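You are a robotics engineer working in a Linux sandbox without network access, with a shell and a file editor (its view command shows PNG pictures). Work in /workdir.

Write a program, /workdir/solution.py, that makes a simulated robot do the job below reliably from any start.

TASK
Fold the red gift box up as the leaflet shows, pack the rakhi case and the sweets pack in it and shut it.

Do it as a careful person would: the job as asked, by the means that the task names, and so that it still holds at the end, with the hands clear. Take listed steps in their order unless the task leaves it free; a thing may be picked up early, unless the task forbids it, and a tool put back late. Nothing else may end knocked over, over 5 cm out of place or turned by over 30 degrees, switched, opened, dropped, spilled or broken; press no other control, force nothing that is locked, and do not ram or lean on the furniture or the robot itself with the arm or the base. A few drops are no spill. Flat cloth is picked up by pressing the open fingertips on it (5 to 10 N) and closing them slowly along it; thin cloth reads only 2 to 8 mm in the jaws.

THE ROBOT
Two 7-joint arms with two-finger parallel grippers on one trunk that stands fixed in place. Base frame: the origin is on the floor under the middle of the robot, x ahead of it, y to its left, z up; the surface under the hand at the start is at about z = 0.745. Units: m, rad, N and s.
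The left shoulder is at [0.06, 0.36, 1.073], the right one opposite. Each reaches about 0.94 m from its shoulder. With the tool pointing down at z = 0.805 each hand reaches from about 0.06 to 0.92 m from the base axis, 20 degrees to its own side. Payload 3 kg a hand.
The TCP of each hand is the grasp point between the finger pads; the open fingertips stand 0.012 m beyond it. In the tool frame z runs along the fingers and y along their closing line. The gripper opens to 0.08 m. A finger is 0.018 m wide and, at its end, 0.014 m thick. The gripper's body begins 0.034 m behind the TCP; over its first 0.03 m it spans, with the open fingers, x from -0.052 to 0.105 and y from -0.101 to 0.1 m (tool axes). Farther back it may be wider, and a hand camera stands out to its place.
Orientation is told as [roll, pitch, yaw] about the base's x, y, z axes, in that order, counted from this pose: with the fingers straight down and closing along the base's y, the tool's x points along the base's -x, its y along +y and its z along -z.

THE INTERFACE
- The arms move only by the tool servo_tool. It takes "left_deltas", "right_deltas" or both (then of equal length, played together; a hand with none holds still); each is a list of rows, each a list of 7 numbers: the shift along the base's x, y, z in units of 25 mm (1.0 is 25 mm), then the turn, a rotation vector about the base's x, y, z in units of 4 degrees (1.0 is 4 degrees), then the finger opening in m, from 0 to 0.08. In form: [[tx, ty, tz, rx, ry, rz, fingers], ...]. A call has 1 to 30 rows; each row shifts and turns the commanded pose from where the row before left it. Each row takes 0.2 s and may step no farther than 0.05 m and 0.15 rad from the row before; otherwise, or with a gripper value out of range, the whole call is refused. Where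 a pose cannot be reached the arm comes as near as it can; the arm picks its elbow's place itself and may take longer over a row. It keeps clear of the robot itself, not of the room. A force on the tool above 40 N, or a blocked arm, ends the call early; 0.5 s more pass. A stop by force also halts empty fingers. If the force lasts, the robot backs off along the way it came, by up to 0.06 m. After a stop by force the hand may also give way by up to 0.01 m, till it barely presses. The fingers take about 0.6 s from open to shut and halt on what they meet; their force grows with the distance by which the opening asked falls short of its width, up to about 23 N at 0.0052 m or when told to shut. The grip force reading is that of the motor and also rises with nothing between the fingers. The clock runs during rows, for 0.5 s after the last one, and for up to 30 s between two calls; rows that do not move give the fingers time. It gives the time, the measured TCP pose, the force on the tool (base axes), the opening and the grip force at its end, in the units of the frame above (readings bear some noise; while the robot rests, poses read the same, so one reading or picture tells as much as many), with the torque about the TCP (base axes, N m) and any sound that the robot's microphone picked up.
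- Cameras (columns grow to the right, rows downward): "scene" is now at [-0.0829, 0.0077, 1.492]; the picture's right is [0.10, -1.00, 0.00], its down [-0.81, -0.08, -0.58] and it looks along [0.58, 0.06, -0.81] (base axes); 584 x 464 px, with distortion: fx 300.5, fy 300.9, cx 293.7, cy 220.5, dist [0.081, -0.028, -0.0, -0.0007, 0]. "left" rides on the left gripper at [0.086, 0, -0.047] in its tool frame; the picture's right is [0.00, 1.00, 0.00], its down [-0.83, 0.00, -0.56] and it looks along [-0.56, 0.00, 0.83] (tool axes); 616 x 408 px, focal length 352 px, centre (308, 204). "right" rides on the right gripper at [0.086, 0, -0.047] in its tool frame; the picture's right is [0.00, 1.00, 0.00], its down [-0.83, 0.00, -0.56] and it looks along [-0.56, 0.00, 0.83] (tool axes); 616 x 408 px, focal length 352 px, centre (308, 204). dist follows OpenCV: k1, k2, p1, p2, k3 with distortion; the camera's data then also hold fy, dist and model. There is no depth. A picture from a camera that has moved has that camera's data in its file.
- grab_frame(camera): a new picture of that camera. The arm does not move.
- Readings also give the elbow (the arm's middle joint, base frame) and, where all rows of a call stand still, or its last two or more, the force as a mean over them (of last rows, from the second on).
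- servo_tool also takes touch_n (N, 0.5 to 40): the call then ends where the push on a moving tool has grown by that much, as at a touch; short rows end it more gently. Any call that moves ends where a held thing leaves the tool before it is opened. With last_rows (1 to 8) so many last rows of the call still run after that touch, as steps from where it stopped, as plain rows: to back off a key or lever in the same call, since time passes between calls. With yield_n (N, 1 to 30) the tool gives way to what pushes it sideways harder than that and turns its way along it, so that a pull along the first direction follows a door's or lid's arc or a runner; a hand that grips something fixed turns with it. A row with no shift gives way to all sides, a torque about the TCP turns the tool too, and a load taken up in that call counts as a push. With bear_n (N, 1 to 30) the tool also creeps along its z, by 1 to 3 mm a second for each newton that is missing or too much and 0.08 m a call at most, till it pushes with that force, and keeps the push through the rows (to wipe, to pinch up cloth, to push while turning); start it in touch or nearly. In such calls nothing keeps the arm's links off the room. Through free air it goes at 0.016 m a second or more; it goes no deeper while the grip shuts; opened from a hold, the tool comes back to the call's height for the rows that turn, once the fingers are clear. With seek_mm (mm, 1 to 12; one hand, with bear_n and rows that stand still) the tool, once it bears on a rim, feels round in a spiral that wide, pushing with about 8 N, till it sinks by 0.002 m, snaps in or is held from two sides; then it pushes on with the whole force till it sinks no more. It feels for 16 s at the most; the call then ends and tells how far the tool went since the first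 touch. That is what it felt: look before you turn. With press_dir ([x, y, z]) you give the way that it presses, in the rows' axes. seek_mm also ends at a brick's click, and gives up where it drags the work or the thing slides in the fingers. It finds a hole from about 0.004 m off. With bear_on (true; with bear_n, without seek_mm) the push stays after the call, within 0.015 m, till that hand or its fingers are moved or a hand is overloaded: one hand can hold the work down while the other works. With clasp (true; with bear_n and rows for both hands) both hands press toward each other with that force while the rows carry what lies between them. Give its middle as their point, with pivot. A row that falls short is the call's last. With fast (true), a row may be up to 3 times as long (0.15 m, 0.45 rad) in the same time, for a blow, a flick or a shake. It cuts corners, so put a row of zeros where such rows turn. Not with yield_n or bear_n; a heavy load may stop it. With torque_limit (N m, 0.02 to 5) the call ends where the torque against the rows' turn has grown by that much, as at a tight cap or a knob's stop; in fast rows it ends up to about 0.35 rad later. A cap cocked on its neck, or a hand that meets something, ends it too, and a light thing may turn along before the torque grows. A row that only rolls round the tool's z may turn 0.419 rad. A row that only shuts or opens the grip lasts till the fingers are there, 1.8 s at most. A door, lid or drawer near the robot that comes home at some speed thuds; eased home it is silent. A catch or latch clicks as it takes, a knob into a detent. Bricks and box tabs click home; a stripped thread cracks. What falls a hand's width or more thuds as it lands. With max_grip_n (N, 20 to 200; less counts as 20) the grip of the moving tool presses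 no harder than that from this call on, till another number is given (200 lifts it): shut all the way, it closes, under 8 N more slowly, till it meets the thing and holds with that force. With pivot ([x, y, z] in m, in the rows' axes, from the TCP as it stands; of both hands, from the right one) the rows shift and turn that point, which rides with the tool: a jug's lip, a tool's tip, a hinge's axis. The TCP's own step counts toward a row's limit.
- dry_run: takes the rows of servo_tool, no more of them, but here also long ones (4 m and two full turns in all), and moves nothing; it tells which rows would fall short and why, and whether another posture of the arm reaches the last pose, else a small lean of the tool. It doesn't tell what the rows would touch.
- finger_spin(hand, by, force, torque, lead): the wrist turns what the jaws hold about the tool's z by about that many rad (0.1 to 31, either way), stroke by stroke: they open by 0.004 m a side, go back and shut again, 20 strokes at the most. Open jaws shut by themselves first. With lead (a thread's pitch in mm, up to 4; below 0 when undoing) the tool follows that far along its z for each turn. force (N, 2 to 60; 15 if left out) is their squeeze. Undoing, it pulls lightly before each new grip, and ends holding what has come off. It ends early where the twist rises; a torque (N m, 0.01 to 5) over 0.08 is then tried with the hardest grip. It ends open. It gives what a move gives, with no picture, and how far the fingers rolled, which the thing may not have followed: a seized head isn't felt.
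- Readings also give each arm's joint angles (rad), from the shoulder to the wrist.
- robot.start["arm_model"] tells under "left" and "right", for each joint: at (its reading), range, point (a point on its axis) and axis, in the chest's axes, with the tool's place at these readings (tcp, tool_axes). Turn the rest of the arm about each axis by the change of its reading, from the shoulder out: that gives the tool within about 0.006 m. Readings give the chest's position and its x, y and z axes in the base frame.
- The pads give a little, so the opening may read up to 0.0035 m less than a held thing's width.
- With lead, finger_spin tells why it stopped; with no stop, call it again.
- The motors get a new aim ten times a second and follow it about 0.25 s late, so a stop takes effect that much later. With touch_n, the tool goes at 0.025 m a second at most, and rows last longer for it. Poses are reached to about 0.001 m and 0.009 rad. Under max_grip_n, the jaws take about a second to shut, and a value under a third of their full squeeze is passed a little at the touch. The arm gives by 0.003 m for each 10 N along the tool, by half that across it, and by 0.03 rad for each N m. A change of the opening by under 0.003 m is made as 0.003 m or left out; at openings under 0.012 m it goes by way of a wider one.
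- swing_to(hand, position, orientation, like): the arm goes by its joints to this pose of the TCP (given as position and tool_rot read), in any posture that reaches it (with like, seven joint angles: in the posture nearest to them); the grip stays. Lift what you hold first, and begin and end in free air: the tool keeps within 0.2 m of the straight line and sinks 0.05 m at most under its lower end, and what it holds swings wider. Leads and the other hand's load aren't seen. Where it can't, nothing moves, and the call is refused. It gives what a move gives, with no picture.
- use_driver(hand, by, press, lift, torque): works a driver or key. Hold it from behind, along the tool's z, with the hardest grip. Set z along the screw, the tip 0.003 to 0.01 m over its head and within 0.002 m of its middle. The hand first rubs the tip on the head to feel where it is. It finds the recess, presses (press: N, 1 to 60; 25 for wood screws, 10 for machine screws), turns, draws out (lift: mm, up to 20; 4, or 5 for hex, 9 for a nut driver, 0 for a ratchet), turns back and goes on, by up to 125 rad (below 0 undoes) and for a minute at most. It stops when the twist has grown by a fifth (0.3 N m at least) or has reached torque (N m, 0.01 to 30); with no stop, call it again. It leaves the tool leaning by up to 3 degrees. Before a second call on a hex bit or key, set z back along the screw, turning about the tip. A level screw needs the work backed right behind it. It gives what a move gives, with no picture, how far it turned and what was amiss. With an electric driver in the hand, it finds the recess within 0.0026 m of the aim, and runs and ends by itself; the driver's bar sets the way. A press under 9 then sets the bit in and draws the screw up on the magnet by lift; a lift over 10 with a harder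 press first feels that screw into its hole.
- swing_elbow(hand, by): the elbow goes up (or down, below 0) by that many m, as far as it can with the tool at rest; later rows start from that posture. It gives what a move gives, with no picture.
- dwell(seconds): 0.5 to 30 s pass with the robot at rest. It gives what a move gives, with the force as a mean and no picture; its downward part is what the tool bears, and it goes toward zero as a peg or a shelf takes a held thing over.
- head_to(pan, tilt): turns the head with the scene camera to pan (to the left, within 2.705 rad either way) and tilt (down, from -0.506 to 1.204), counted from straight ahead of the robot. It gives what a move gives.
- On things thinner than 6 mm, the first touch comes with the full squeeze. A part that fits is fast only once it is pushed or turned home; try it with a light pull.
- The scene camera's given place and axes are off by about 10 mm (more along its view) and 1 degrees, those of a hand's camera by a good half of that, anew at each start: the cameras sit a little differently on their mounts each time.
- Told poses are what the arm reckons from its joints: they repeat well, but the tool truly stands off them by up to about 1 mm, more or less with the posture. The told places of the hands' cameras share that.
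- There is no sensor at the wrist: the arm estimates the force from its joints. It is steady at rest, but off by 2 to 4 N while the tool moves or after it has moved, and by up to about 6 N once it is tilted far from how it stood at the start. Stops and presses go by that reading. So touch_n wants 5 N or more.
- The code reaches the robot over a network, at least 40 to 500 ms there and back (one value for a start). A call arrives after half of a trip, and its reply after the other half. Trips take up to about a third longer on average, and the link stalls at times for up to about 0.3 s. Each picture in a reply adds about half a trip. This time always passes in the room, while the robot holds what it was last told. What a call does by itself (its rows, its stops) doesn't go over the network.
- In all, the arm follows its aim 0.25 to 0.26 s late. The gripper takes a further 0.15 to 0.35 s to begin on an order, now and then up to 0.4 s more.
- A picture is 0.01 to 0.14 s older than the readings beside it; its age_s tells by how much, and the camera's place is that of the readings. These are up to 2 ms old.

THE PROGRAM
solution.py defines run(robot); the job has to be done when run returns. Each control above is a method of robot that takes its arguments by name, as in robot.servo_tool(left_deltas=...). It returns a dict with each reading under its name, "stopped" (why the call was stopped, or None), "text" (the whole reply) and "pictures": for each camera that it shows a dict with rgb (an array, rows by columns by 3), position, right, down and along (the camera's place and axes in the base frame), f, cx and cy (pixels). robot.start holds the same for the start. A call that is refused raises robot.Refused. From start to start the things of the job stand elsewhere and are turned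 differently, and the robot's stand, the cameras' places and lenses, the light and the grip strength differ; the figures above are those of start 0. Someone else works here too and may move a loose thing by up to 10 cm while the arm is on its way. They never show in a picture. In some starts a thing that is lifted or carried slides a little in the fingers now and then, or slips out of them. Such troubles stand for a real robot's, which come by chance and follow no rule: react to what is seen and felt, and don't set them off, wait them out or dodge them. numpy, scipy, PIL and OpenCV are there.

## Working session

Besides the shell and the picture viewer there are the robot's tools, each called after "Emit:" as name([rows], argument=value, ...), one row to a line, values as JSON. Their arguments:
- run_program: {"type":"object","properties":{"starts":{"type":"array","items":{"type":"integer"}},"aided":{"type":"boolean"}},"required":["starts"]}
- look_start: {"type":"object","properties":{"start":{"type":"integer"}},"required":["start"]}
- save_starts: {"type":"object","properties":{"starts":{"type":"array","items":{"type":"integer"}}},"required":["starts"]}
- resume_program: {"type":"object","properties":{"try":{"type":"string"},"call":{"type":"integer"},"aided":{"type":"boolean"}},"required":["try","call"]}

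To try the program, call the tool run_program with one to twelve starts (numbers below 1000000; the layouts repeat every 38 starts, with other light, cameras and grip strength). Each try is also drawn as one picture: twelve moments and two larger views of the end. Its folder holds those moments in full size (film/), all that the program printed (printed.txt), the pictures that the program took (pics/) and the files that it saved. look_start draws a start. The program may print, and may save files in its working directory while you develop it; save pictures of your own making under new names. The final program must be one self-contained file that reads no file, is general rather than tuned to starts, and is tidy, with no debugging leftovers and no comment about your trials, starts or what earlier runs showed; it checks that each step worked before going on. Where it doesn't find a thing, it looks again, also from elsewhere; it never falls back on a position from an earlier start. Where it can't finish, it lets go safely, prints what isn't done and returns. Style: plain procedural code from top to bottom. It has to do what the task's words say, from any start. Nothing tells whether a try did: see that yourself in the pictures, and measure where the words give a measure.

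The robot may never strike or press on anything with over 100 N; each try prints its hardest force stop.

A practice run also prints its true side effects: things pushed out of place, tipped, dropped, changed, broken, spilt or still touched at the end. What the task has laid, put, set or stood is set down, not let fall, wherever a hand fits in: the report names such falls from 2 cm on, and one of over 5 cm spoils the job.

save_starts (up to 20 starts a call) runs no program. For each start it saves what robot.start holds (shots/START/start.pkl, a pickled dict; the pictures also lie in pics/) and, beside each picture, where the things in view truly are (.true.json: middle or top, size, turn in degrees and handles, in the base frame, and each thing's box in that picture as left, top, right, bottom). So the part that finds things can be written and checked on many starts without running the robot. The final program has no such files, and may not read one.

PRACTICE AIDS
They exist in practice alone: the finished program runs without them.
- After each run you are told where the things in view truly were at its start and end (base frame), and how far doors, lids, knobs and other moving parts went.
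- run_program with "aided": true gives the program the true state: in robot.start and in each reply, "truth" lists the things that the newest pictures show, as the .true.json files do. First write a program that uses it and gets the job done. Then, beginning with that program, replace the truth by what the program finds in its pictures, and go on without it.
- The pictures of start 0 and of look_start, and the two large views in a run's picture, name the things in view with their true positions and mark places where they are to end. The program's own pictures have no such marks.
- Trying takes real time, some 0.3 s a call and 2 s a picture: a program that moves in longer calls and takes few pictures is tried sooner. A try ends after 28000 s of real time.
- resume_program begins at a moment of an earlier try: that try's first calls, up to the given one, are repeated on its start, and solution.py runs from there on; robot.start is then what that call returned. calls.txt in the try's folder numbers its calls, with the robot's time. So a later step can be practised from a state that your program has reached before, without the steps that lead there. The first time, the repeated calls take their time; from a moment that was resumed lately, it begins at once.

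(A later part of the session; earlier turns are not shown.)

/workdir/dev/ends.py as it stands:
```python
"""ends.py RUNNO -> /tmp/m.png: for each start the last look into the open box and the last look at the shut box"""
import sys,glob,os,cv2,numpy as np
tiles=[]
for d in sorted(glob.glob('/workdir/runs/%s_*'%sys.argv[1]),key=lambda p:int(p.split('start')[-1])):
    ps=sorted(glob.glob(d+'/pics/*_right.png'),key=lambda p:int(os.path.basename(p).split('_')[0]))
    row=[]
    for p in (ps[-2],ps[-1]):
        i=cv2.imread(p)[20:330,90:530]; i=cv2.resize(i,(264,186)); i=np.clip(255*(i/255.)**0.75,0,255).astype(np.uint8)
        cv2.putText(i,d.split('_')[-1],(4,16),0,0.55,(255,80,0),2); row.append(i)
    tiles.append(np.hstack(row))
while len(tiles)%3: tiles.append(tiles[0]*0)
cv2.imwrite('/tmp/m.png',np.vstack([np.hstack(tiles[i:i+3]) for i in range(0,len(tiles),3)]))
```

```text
truly, at the end (base frame, m): red gift box wall top middle [0.438, 0.135, 0.792], turned to 87.4 degrees (shut 90.0, open 0.0); red gift box lid flap middle [0.438, 0.127, 0.776], turned to 87.6 degrees (shut 90.0, open 0.0); red gift box front wall middle [0.438, 0.138, 0.769], turned to 89.3 degrees (shut 90.0, open 0.0); red gift box back wall middle [0.439, -0.016, 0.769], turned to 87.1 degrees (shut 90.0, open 0.0); red gift box inner wall middle [0.438, 0.131, 0.77], turned to 91.7 degrees (shut 90.0, open 0.0); red gift box lid middle [0.439, 0.054, 0.793], turned to 91.7 degrees (shut 90.0, open 0.0); red gift box right lid wing middle [0.363, 0.057, 0.776], turned to 95.0 degrees (shut 90.0, open 0.0); red gift box left lid wing middle [0.515, 0.058, 0.776], turned to 93.1 degrees (shut 90.0, open 0.0); red gift box left side middle [0.52, 0.062, 0.769], turned to 89.1 degrees (shut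 90.0, open 0.0); red gift box right side middle [0.357, 0.061, 0.769], turned to 89.1 degrees (shut 90.0, open 0.0); orange t-shirt middle [0.671, 0.454, 0.777], its own corners (two of the hem, then the upper outer ends) [[0.592, 0.45, 0.746], [0.664, 0.458, 0.746], [0.72, 0.356, 0.746], [0.616, 0.531, 0.746]], the middle of its top edge [0.755, 0.432, 0.75], 20% lying open
truly, parts that move: red gift box left lid wing turns from 90 (shut) to 0 (open) degrees: 0 at the start, 0 to 157.9 on the way, 93.1 at the end; red gift box left back ear turns from 90 (shut) to 0 (open) degrees: 0 at the start, -27.9 to 156.5 on the way, 89.3 at the end; red gift box right side turns from 90 (shut) to 0 (open) degrees: 0 at the start, 0 to 147.7 on the way, 89.1 at the end; red gift box right back ear turns from 90 (shut) to 0 (open) degrees: 0 at the start, -32.6 to 155.9 on the way, 89.3 at the end; red gift box lid turns from 90 (shut) to 0 (open) degrees: 0 at the start, -1.2 to 91.7 on the way, 91.7 at the end; red gift box lid flap turns from 90 (shut) to 0 (open) degrees: 0 at the start, 0 to 108.5 on the way, 87.6 at the end; red gift box left side turns from 90 (shut) to 0 (open) degrees: 0 at the start, 0 to 146.5 on the way, 89.1 at the end; red gift box right front ear turns from 90 (shut) to 0 (open) degrees: -0 at the start, -32.6 to 149.4 on the way, 89.6 at the end
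The box is folded, packed and shut.

start 1056: the program ran to its end; ended at 1131 s after 602 calls; force stops 0; side effects: none; picture: runs/103_start1056/film.png
truly, at the start (base frame, m): red gift box middle [0.494, -0.115, 0.746], turned -62.0 degrees; rakhi case middle [0.49, 0.235, 0.754], turned -178.0 degrees; red gift box inside top [0.495, -0.115, 0.748], turned -62.0 degrees; sweets pack middle [0.541, -0.309, 0.754], turned 60.0 degrees; red gift box left lid wing middle [0.622, 0.06, 0.746], turned to 0.0 degrees (shut 90.0, open 0.0); red gift box left back ear middle [0.532, 0.023, 0.746], turned to 0.0 degrees (shut 90.0, open 0.0); red gift box right front ear middle [0.453, -0.255, 0.746], turned to -0.0 degrees (shut 90.0, open 0.0); red gift box right side middle [0.543, -0.207, 0.746], turned to 0.0 degrees (shut 90.0, open 0.0); orange t-shirt middle [0.721, 0.405, 0.777], its own corners (two of the hem, then the upper outer ends) [[0.642, 0.4, 0.746], [0.714, 0.408, 0.746], [0.77, 0.306, 0.746], [0.666, 0.482, 0.746]], the middle of its top edge [0.805, 0.382, 0.75], 20% lying open; red gift box lid middle [0.664, -0.024, 0.746], turned to 0.0 degrees (shut 90.0, open 0.0); red gift box right back ear middle [0.63, -0.16, 0.746], turned to 0.0 degrees (shut 90.0, open 0.0); red gift box left side middle [0.445, -0.024, 0.746], turned to 0.0 degrees (shut 90.0, open 0.0); red gift box lid flap middle [0.743, 0.018, 0.746], turned to 0.0 degrees (shut 90.0, open 0.0); red gift box front wall middle [0.406, -0.162, 0.746], turned to -0.0 degrees (shut 90.0, open 0.0); red gift box wall top middle [0.384, -0.175, 0.746], turned to -0.0 degrees (shut 90.0, open 0.0); red gift box back wall middle [0.581, -0.069, 0.746], turned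 to -0.0 degrees (shut 90.0, open 0.0)
truly, at the end (base frame, m): red gift box wall top middle [0.441, 0.135, 0.792], turned to 87.3 degrees (shut 90.0, open 0.0); red gift box lid flap middle [0.441, 0.126, 0.776], turned to 87.5 degrees (shut 90.0, open 0.0); red gift box front wall middle [0.441, 0.138, 0.769], turned to 89.3 degrees (shut 90.0, open 0.0); red gift box back wall middle [0.441, -0.017, 0.769], turned to 87.1 degrees (shut 90.0, open 0.0); red gift box inner wall middle [0.441, 0.131, 0.77], turned to 91.8 degrees (shut 90.0, open 0.0); red gift box lid middle [0.441, 0.054, 0.793], turned to 91.8 degrees (shut 90.0, open 0.0); red gift box left lid wing middle [0.517, 0.057, 0.776], turned to 94.5 degrees (shut 90.0, open 0.0); red gift box right lid wing middle [0.365, 0.057, 0.776], turned to 94.1 degrees (shut 90.0, open 0.0); red gift box right side middle [0.36, 0.061, 0.769], turned to 90.4 degrees (shut 90.0, open 0.0); red gift box left side middle [0.522, 0.061, 0.769], turned to 90.0 degrees (shut 90.0, open 0.0); orange t-shirt middle [0.721, 0.405, 0.777], its own corners (two of the hem, then the upper outer ends) [[0.642, 0.4, 0.746], [0.714, 0.408, 0.746], [0.77, 0.306, 0.746], [0.666, 0.482, 0.746]], the middle of its top edge [0.805, 0.382, 0.75], 20% lying open
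truly, parts that move: red gift box left lid wing turns from 90 (shut) to 0 (open) degrees: 0 at the start, 0 to 160.6 on the way, 94.5 at the end; red gift box left back ear turns from 90 (shut) to 0 (open) degrees: 0 at the start, -40.8 to 156.8 on the way, 89.4 at the end; red gift box right front ear turns from 90 (shut) to 0 (open) degrees: -0 at the start, -45.5 to 149.9 on the way, 89.6 at the end; red gift box right side turns from 90 (shut) to 0 (open) degrees: 0 at the start, 0 to 150.8 on the way, 90.4 at the end; red gift box lid turns from 90 (shut) to 0 (open) degrees: 0 at the start, -1.4 to 91.8 on the way, 91.8 at the end; red gift box right back ear turns from 90 (shut) to 0 (open) degrees: 0 at the start, -45.5 to 156.3 on the way, 89.4 at the end; red gift box left side turns from 90 (shut) to 0 (open) degrees: 0 at the start, 0 to 149.6 on the way, 90 at the end; red gift box lid flap turns from 90 (shut) to 0 (open) degrees: 0 at the start, 0 to 105.4 on the way, 87.5 at the end
The box is folded, packed and shut.

start 1058: the program ran to its end; ended at 1210 s after 590 calls; force stops 0; side effects: none; picture: runs/103_start1058/film.png
truly, at the start (base frame, m): red gift box middle [0.534, 0.056, 0.746], turned -85.0 degrees; rakhi case middle [0.541, 0.302, 0.754], turned -16.0 degrees; red gift box inside top [0.536, 0.056, 0.748], turned -85.0 degrees; sweets pack middle [0.561, -0.209, 0.754], turned 150.0 degrees; red gift box left front ear middle [0.425, 0.151, 0.746], turned to -0.0 degrees (shut 90.0, open 0.0); red gift box left side middle [0.526, 0.16, 0.746], turned to 0.0 degrees (shut 90.0, open 0.0); red gift box right side middle [0.543, -0.048, 0.746], turned to 0.0 degrees (shut 90.0, open 0.0); red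 gift box right back ear middle [0.641, -0.04, 0.746], turned to 0.0 degrees (shut 90.0, open 0.0); red gift box left back ear middle [0.625, 0.167, 0.746], turned to 0.0 degrees (shut 90.0, open 0.0); red gift box right front ear middle [0.441, -0.056, 0.746], turned to -0.0 degrees (shut 90.0, open 0.0); red gift box front wall middle [0.435, 0.048, 0.746], turned to -0.0 degrees (shut 90.0, open 0.0); red gift box wall top middle [0.41, 0.046, 0.746], turned to -0.0 degrees (shut 90.0, open 0.0); red gift box inner wall middle [0.384, 0.044, 0.746], turned to 0.0 degrees (shut 90.0, open 0.0); red gift box right lid wing middle [0.737, -0.022, 0.746], turned to 0.0 degrees (shut 90.0, open 0.0); red gift box back wall middle [0.633, 0.064, 0.746], turned to -0.0 degrees (shut 90.0, open 0.0); red gift box left lid wing middle [0.722, 0.165, 0.746], turned to 0.0 degrees (shut 90.0, open 0.0)
truly, at the end (base frame, m): red gift box wall top middle [0.473, 0.133, 0.792], turned to 87.8 degrees (shut 90.0, open 0.0); red gift box lid flap middle [0.473, 0.125, 0.774], turned to 87.0 degrees (shut 90.0, open 0.0); red gift box front wall middle [0.473, 0.137, 0.769], turned to 89.3 degrees (shut 90.0, open 0.0); red gift box back wall middle [0.473, -0.018, 0.769], turned to 87.2 degrees (shut 90.0, open 0.0); red gift box inner wall middle [0.473, 0.129, 0.77], turned to 91.3 degrees (shut 90.0, open 0.0); red gift box lid middle [0.473, 0.053, 0.792], turned to 92.4 degrees (shut 90.0, open 0.0); red gift box left lid wing middle [0.549, 0.056, 0.775], turned to 94.9 degrees (shut 90.0, open 0.0); red gift box right lid wing middle [0.398, 0.055, 0.775], turned to 95.1 degrees (shut 90.0, open 0.0); red gift box left side middle [0.555, 0.06, 0.769], turned to 90.3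 degrees (shut 90.0, open 0.0); red gift box right side middle [0.392, 0.06, 0.769], turned to 90.3 degrees (shut 90.0, open 0.0); orange t-shirt middle [0.771, 0.454, 0.777], its own corners (two of the hem, then the upper outer ends) [[0.692, 0.45, 0.746], [0.764, 0.458, 0.746], [0.82, 0.356, 0.746], [0.716, 0.531, 0.746]], the middle of its top edge [0.855, 0.432, 0.75], 20% lying open
truly, parts that move: red gift box left front ear turns from 90 (shut) to 0 (open) degrees: -0 at the start, -42.7 to 148 on the way, 89.6 at the end; red gift box left side turns from 90 (shut) to 0 (open) degrees: 0 at the start, 0 to 150.1 on the way, 90.3 at the end; red gift box right side turns from 90 (shut) to 0 (open) degrees: 0 at the start, 0 to 152.6 on the way, 90.3 at the end; red gift box right back ear turns from 90 (shut) to 0 (open) degrees: 0 at the start, -52.2 to 158.7 on the way, 89.4 at the end; red gift box left back ear turns from 90 (shut) to 0 (open) degrees: 0 at the start, -42.7 to 152.9 on the way, 89.4 at the end; red gift box right front ear turns from 90 (shut) to 0 (open) degrees: -0 at the start, -52.2 to 152.1 on the way, 89.6 at the end; red gift box front wall turns from 90 (shut) to 0 (open) degrees: -0 at the start, -0 to 90.6 on the way, 89.3 at the end; red gift box wall top turns from 90 (shut) to 0 (open) degrees: -0 at the start, -0 to 98.5 on the way, 87.8 at the end
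The box is folded, packed and shut.

start 1059: the program ran to its end; ended at 1138 s after 599 calls; force stops 0; side effects: none; picture: runs/103_start1059/film.png
truly, at the start (base frame, m): red gift box middle [0.53, -0.009, 0.746], turned -85.0 degrees; rakhi case middle [0.509, 0.176, 0.754], turned 25.0 degrees; red gift box inside top [0.532, -0.009, 0.748], turned -85.0 degrees; sweets pack middle [0.552, -0.234, 0.754], turned -75.0 degrees; red gift box right side middle [0.54, -0.113, 0.746], turned to 0.0 degrees (shut 90.0, open 0.0); red gift box left side middle [0.521, 0.094, 0.746], turned to 0.0 degrees (shut 90.0, open 0.0); red gift box left front ear middle [0.42, 0.085, 0.746], turned to -0.0 degrees (shut 90.0, open 0.0); red gift box right back ear middle [0.638, -0.104, 0.746], turned to 0.0 degrees (shut 90.0, open 0.0); red gift box right front ear middle [0.438, -0.122, 0.746], turned to -0.0 degrees (shut 90.0, open 0.0); red gift box left back ear middle [0.619, 0.103, 0.746], turned to 0.0 degrees (shut 90.0, open 0.0); red gift box front wall middle [0.431, -0.018, 0.746], turned to -0.0 degrees (shut 90.0, open 0.0); red gift box wall top middle [0.406, -0.021, 0.746], turned to -0.0 degrees (shut 90.0, open 0.0); red gift box right lid wing middle [0.734, -0.085, 0.746], turned to 0.0 degrees (shut 90.0, open 0.0); red gift box back wall middle [0.629, -0.001, 0.746], turned to -0.0 degrees (shut 90.0, open 0.0); red gift box inner wall middle [0.38, -0.023, 0.746], turned to 0.0 degrees (shut 90.0, open 0.0); red gift box left lid wing middle [0.717, 0.102, 0.746], turned to 0.0 degrees (shut 90.0, open 0.0)
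truly, at the end (base frame, m): red gift box wall top middle [0.439, 0.134, 0.792], turned to 87.1 degrees (shut 90.0, open 0.0); red gift box lid flap middle [0.439, 0.126, 0.775], turned to 87.1 degrees (shut 90.0, open 0.0); red gift box back wall middle [0.44, -0.017, 0.769], turned to 87.2 degrees (shut 90.0, open 0.0); red gift box front wall middle [0.439, 0.138, 0.769], turned to 89.3 degrees (shut 90.0, open 0.0); red gift box inner wall middle [0.439, 0.13, 0.77], turned to 92.0 degrees (shut 90.0, open 0.0); red gift box lid middle [0.44, 0.054, 0.792], turned to 92.3 degrees (shut 90.0, open 0.0); red gift box left lid wing middle [0.516, 0.057, 0.775], turned to 93.5 degrees (shut 90.0, open 0.0); red gift box right lid wing middle [0.364, 0.056, 0.775], turned to 94.5 degrees (shut 90.0, open 0.0); red gift box left side middle [0.522, 0.061, 0.769], turned to 89.1 degrees (shut 90.0, open 0.0); red gift box right side middle [0.358, 0.06, 0.769], turned to 89.1 degrees (shut 90.0, open 0.0); orange t-shirt middle [0.721, 0.404, 0.777], its own corners (two of the hem, then the upper outer ends) [[0.642, 0.4, 0.746], [0.714, 0.408, 0.746], [0.77, 0.306, 0.746], [0.666, 0.481, 0.746]], the middle of its top edge [0.805, 0.382, 0.75], 20% lying open
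truly, parts that move: red gift box right side turns from 90 (shut) to 0 (open) degrees: 0 at the start, 0 to 146.8 on the way, 89.1 at the end; red gift box left side turns from 90 (shut) to 0 (open) degrees: 0 at the start, 0 to 147.8 on the way, 89.1 at the end; red gift box left front ear turns from 90 (shut) to 0 (open) degrees: -0 at the start, -33.4 to 151 on the way, 89.6 at the end; red gift box right back ear turns from 90 (shut) to 0 (open) degrees: 0 at the start, -28.8 to 155.3 on the way, 89.3 at the end; red gift box right front ear turns from 90 (shut) to 0 (open) degrees: -0 at the start, -28.8 to 150.6 on the way, 89.6 at the end; red gift box left back ear turns from 90 (shut) to 0 (open) degrees: 0 at the start, -33.3 to 153.8 on the way, 89.3 at the end; red gift box front wall turns from 90 (shut) to 0 (open) degrees: -0 at the start, -0 to 90.6 on the way, 89.3 at the end; red gift box wall top turns from 90 (shut) to 0 (open) degrees: -0 at the start, -0 to 98.5 on the way, 87.1 at the end
The box is folded, packed and shut.
```

```bash
cd /workdir && python3 dev/ends.py 103 && for d in runs/103_*; do echo "$d: $(cat $d/printed.txt | tr '\n' '|' | cut -c1-300)"; done; cmp solution.py dev/final_v2.py && echo same
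```

```text
runs/103_start1036: The box is folded, packed and shut.|
runs/103_start1045: The box is folded, packed and shut.|
runs/103_start1047: The box is folded, packed and shut.|
runs/103_start1049: The box is folded, packed and shut.|
runs/103_start1050: The box is folded, packed and shut.|
runs/103_start1051: Trouble while folding the flap: stopped in row 4 (right hand): the force on the tool passed its limit at 40 N (the readings are from after the stop); the commanded pose is now the measured one.|The box is folded, packed and shut.|
runs/103_start1052: The box is folded, packed and shut.|
runs/103_start1053: The box is folded, packed and shut.|
runs/103_start1055: The box is folded, packed and shut.|
runs/103_start1056: The box is folded, packed and shut.|
runs/103_start1058: The box is folded, packed and shut.|
runs/103_start1059: The box is folded, packed and shut.|
same
```

View /tmp/m.png

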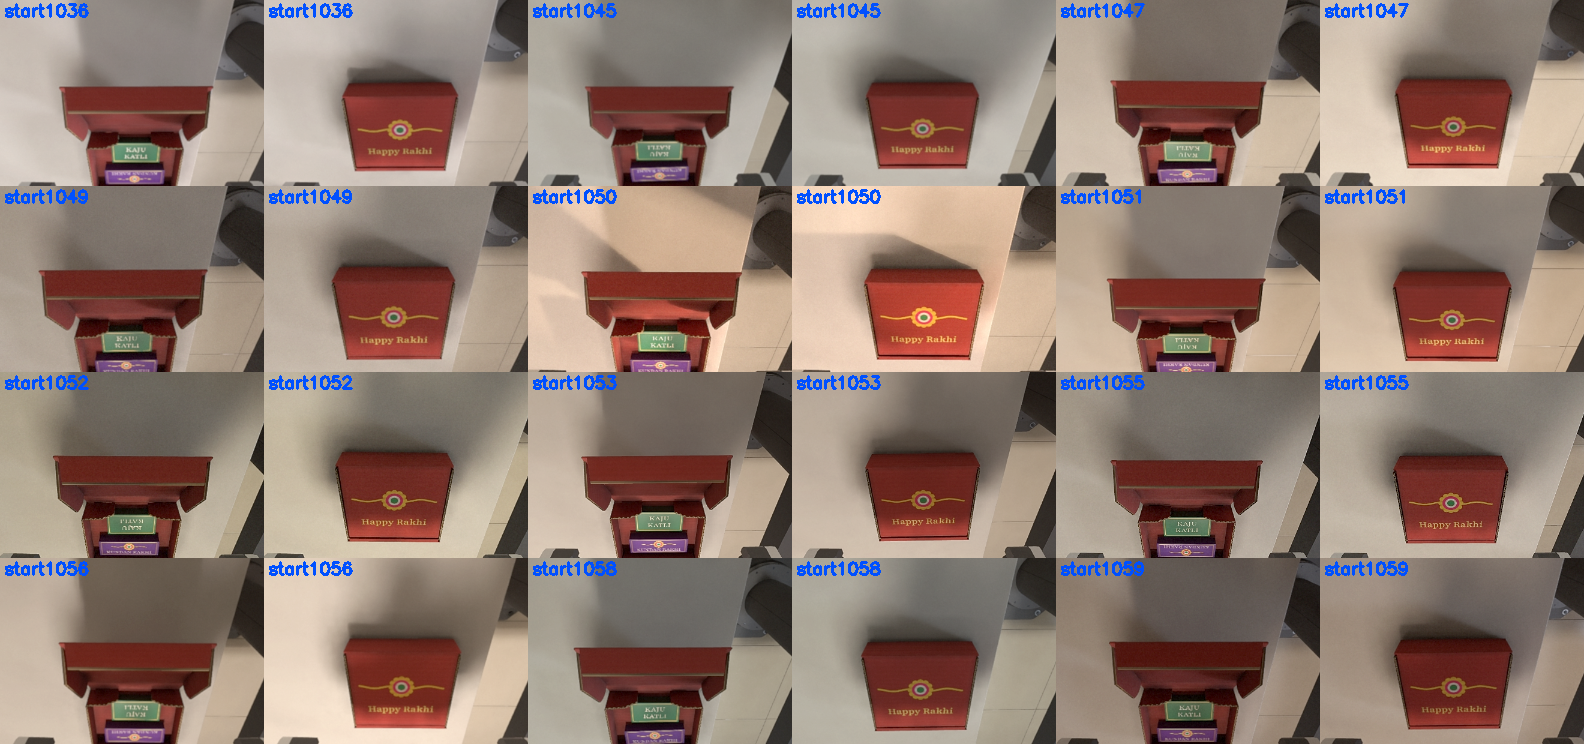

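View /workdir/runs/103_start1051/film.png

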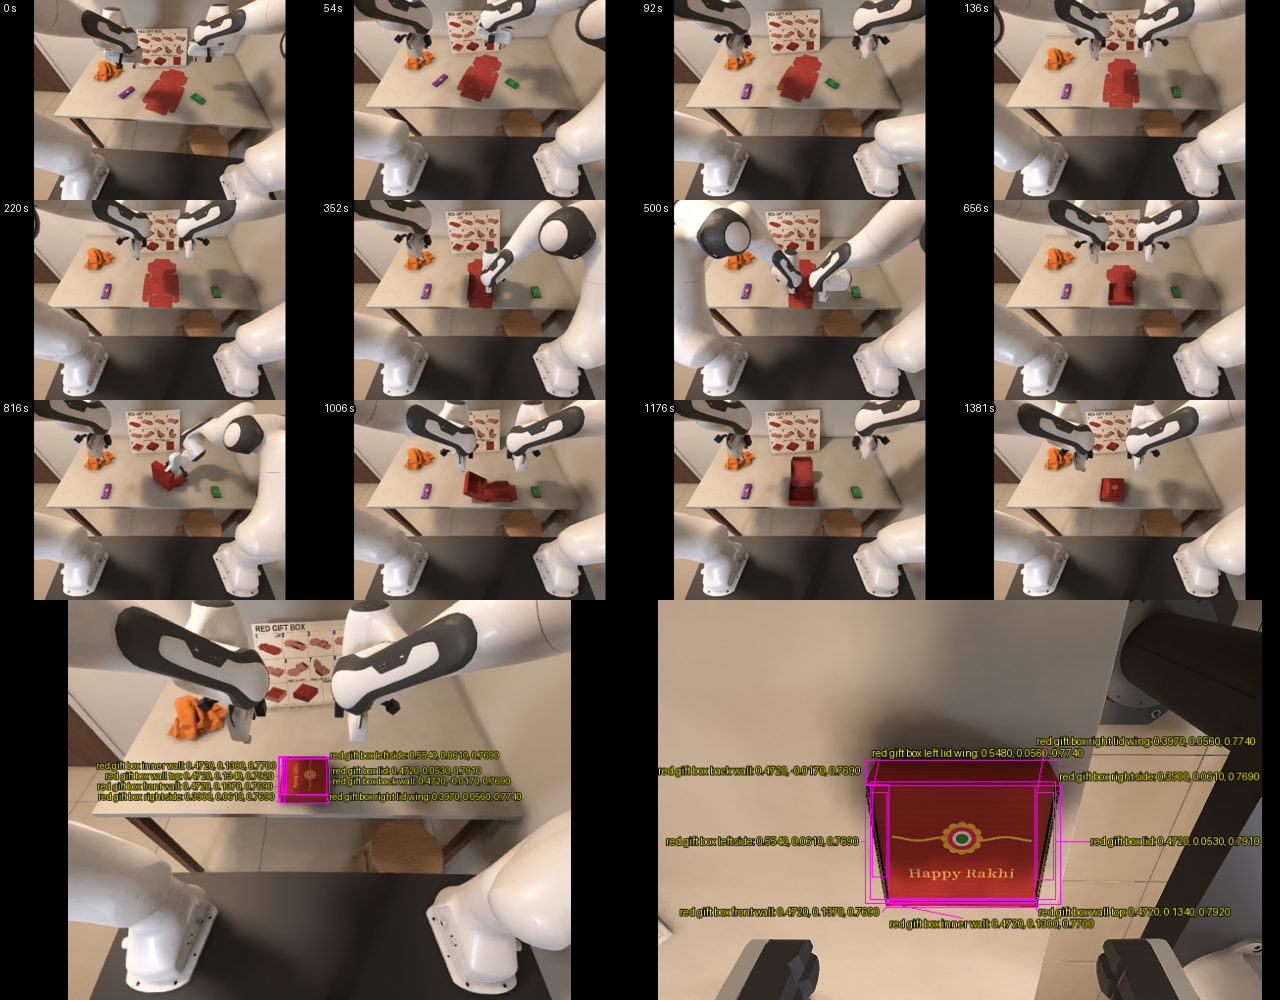

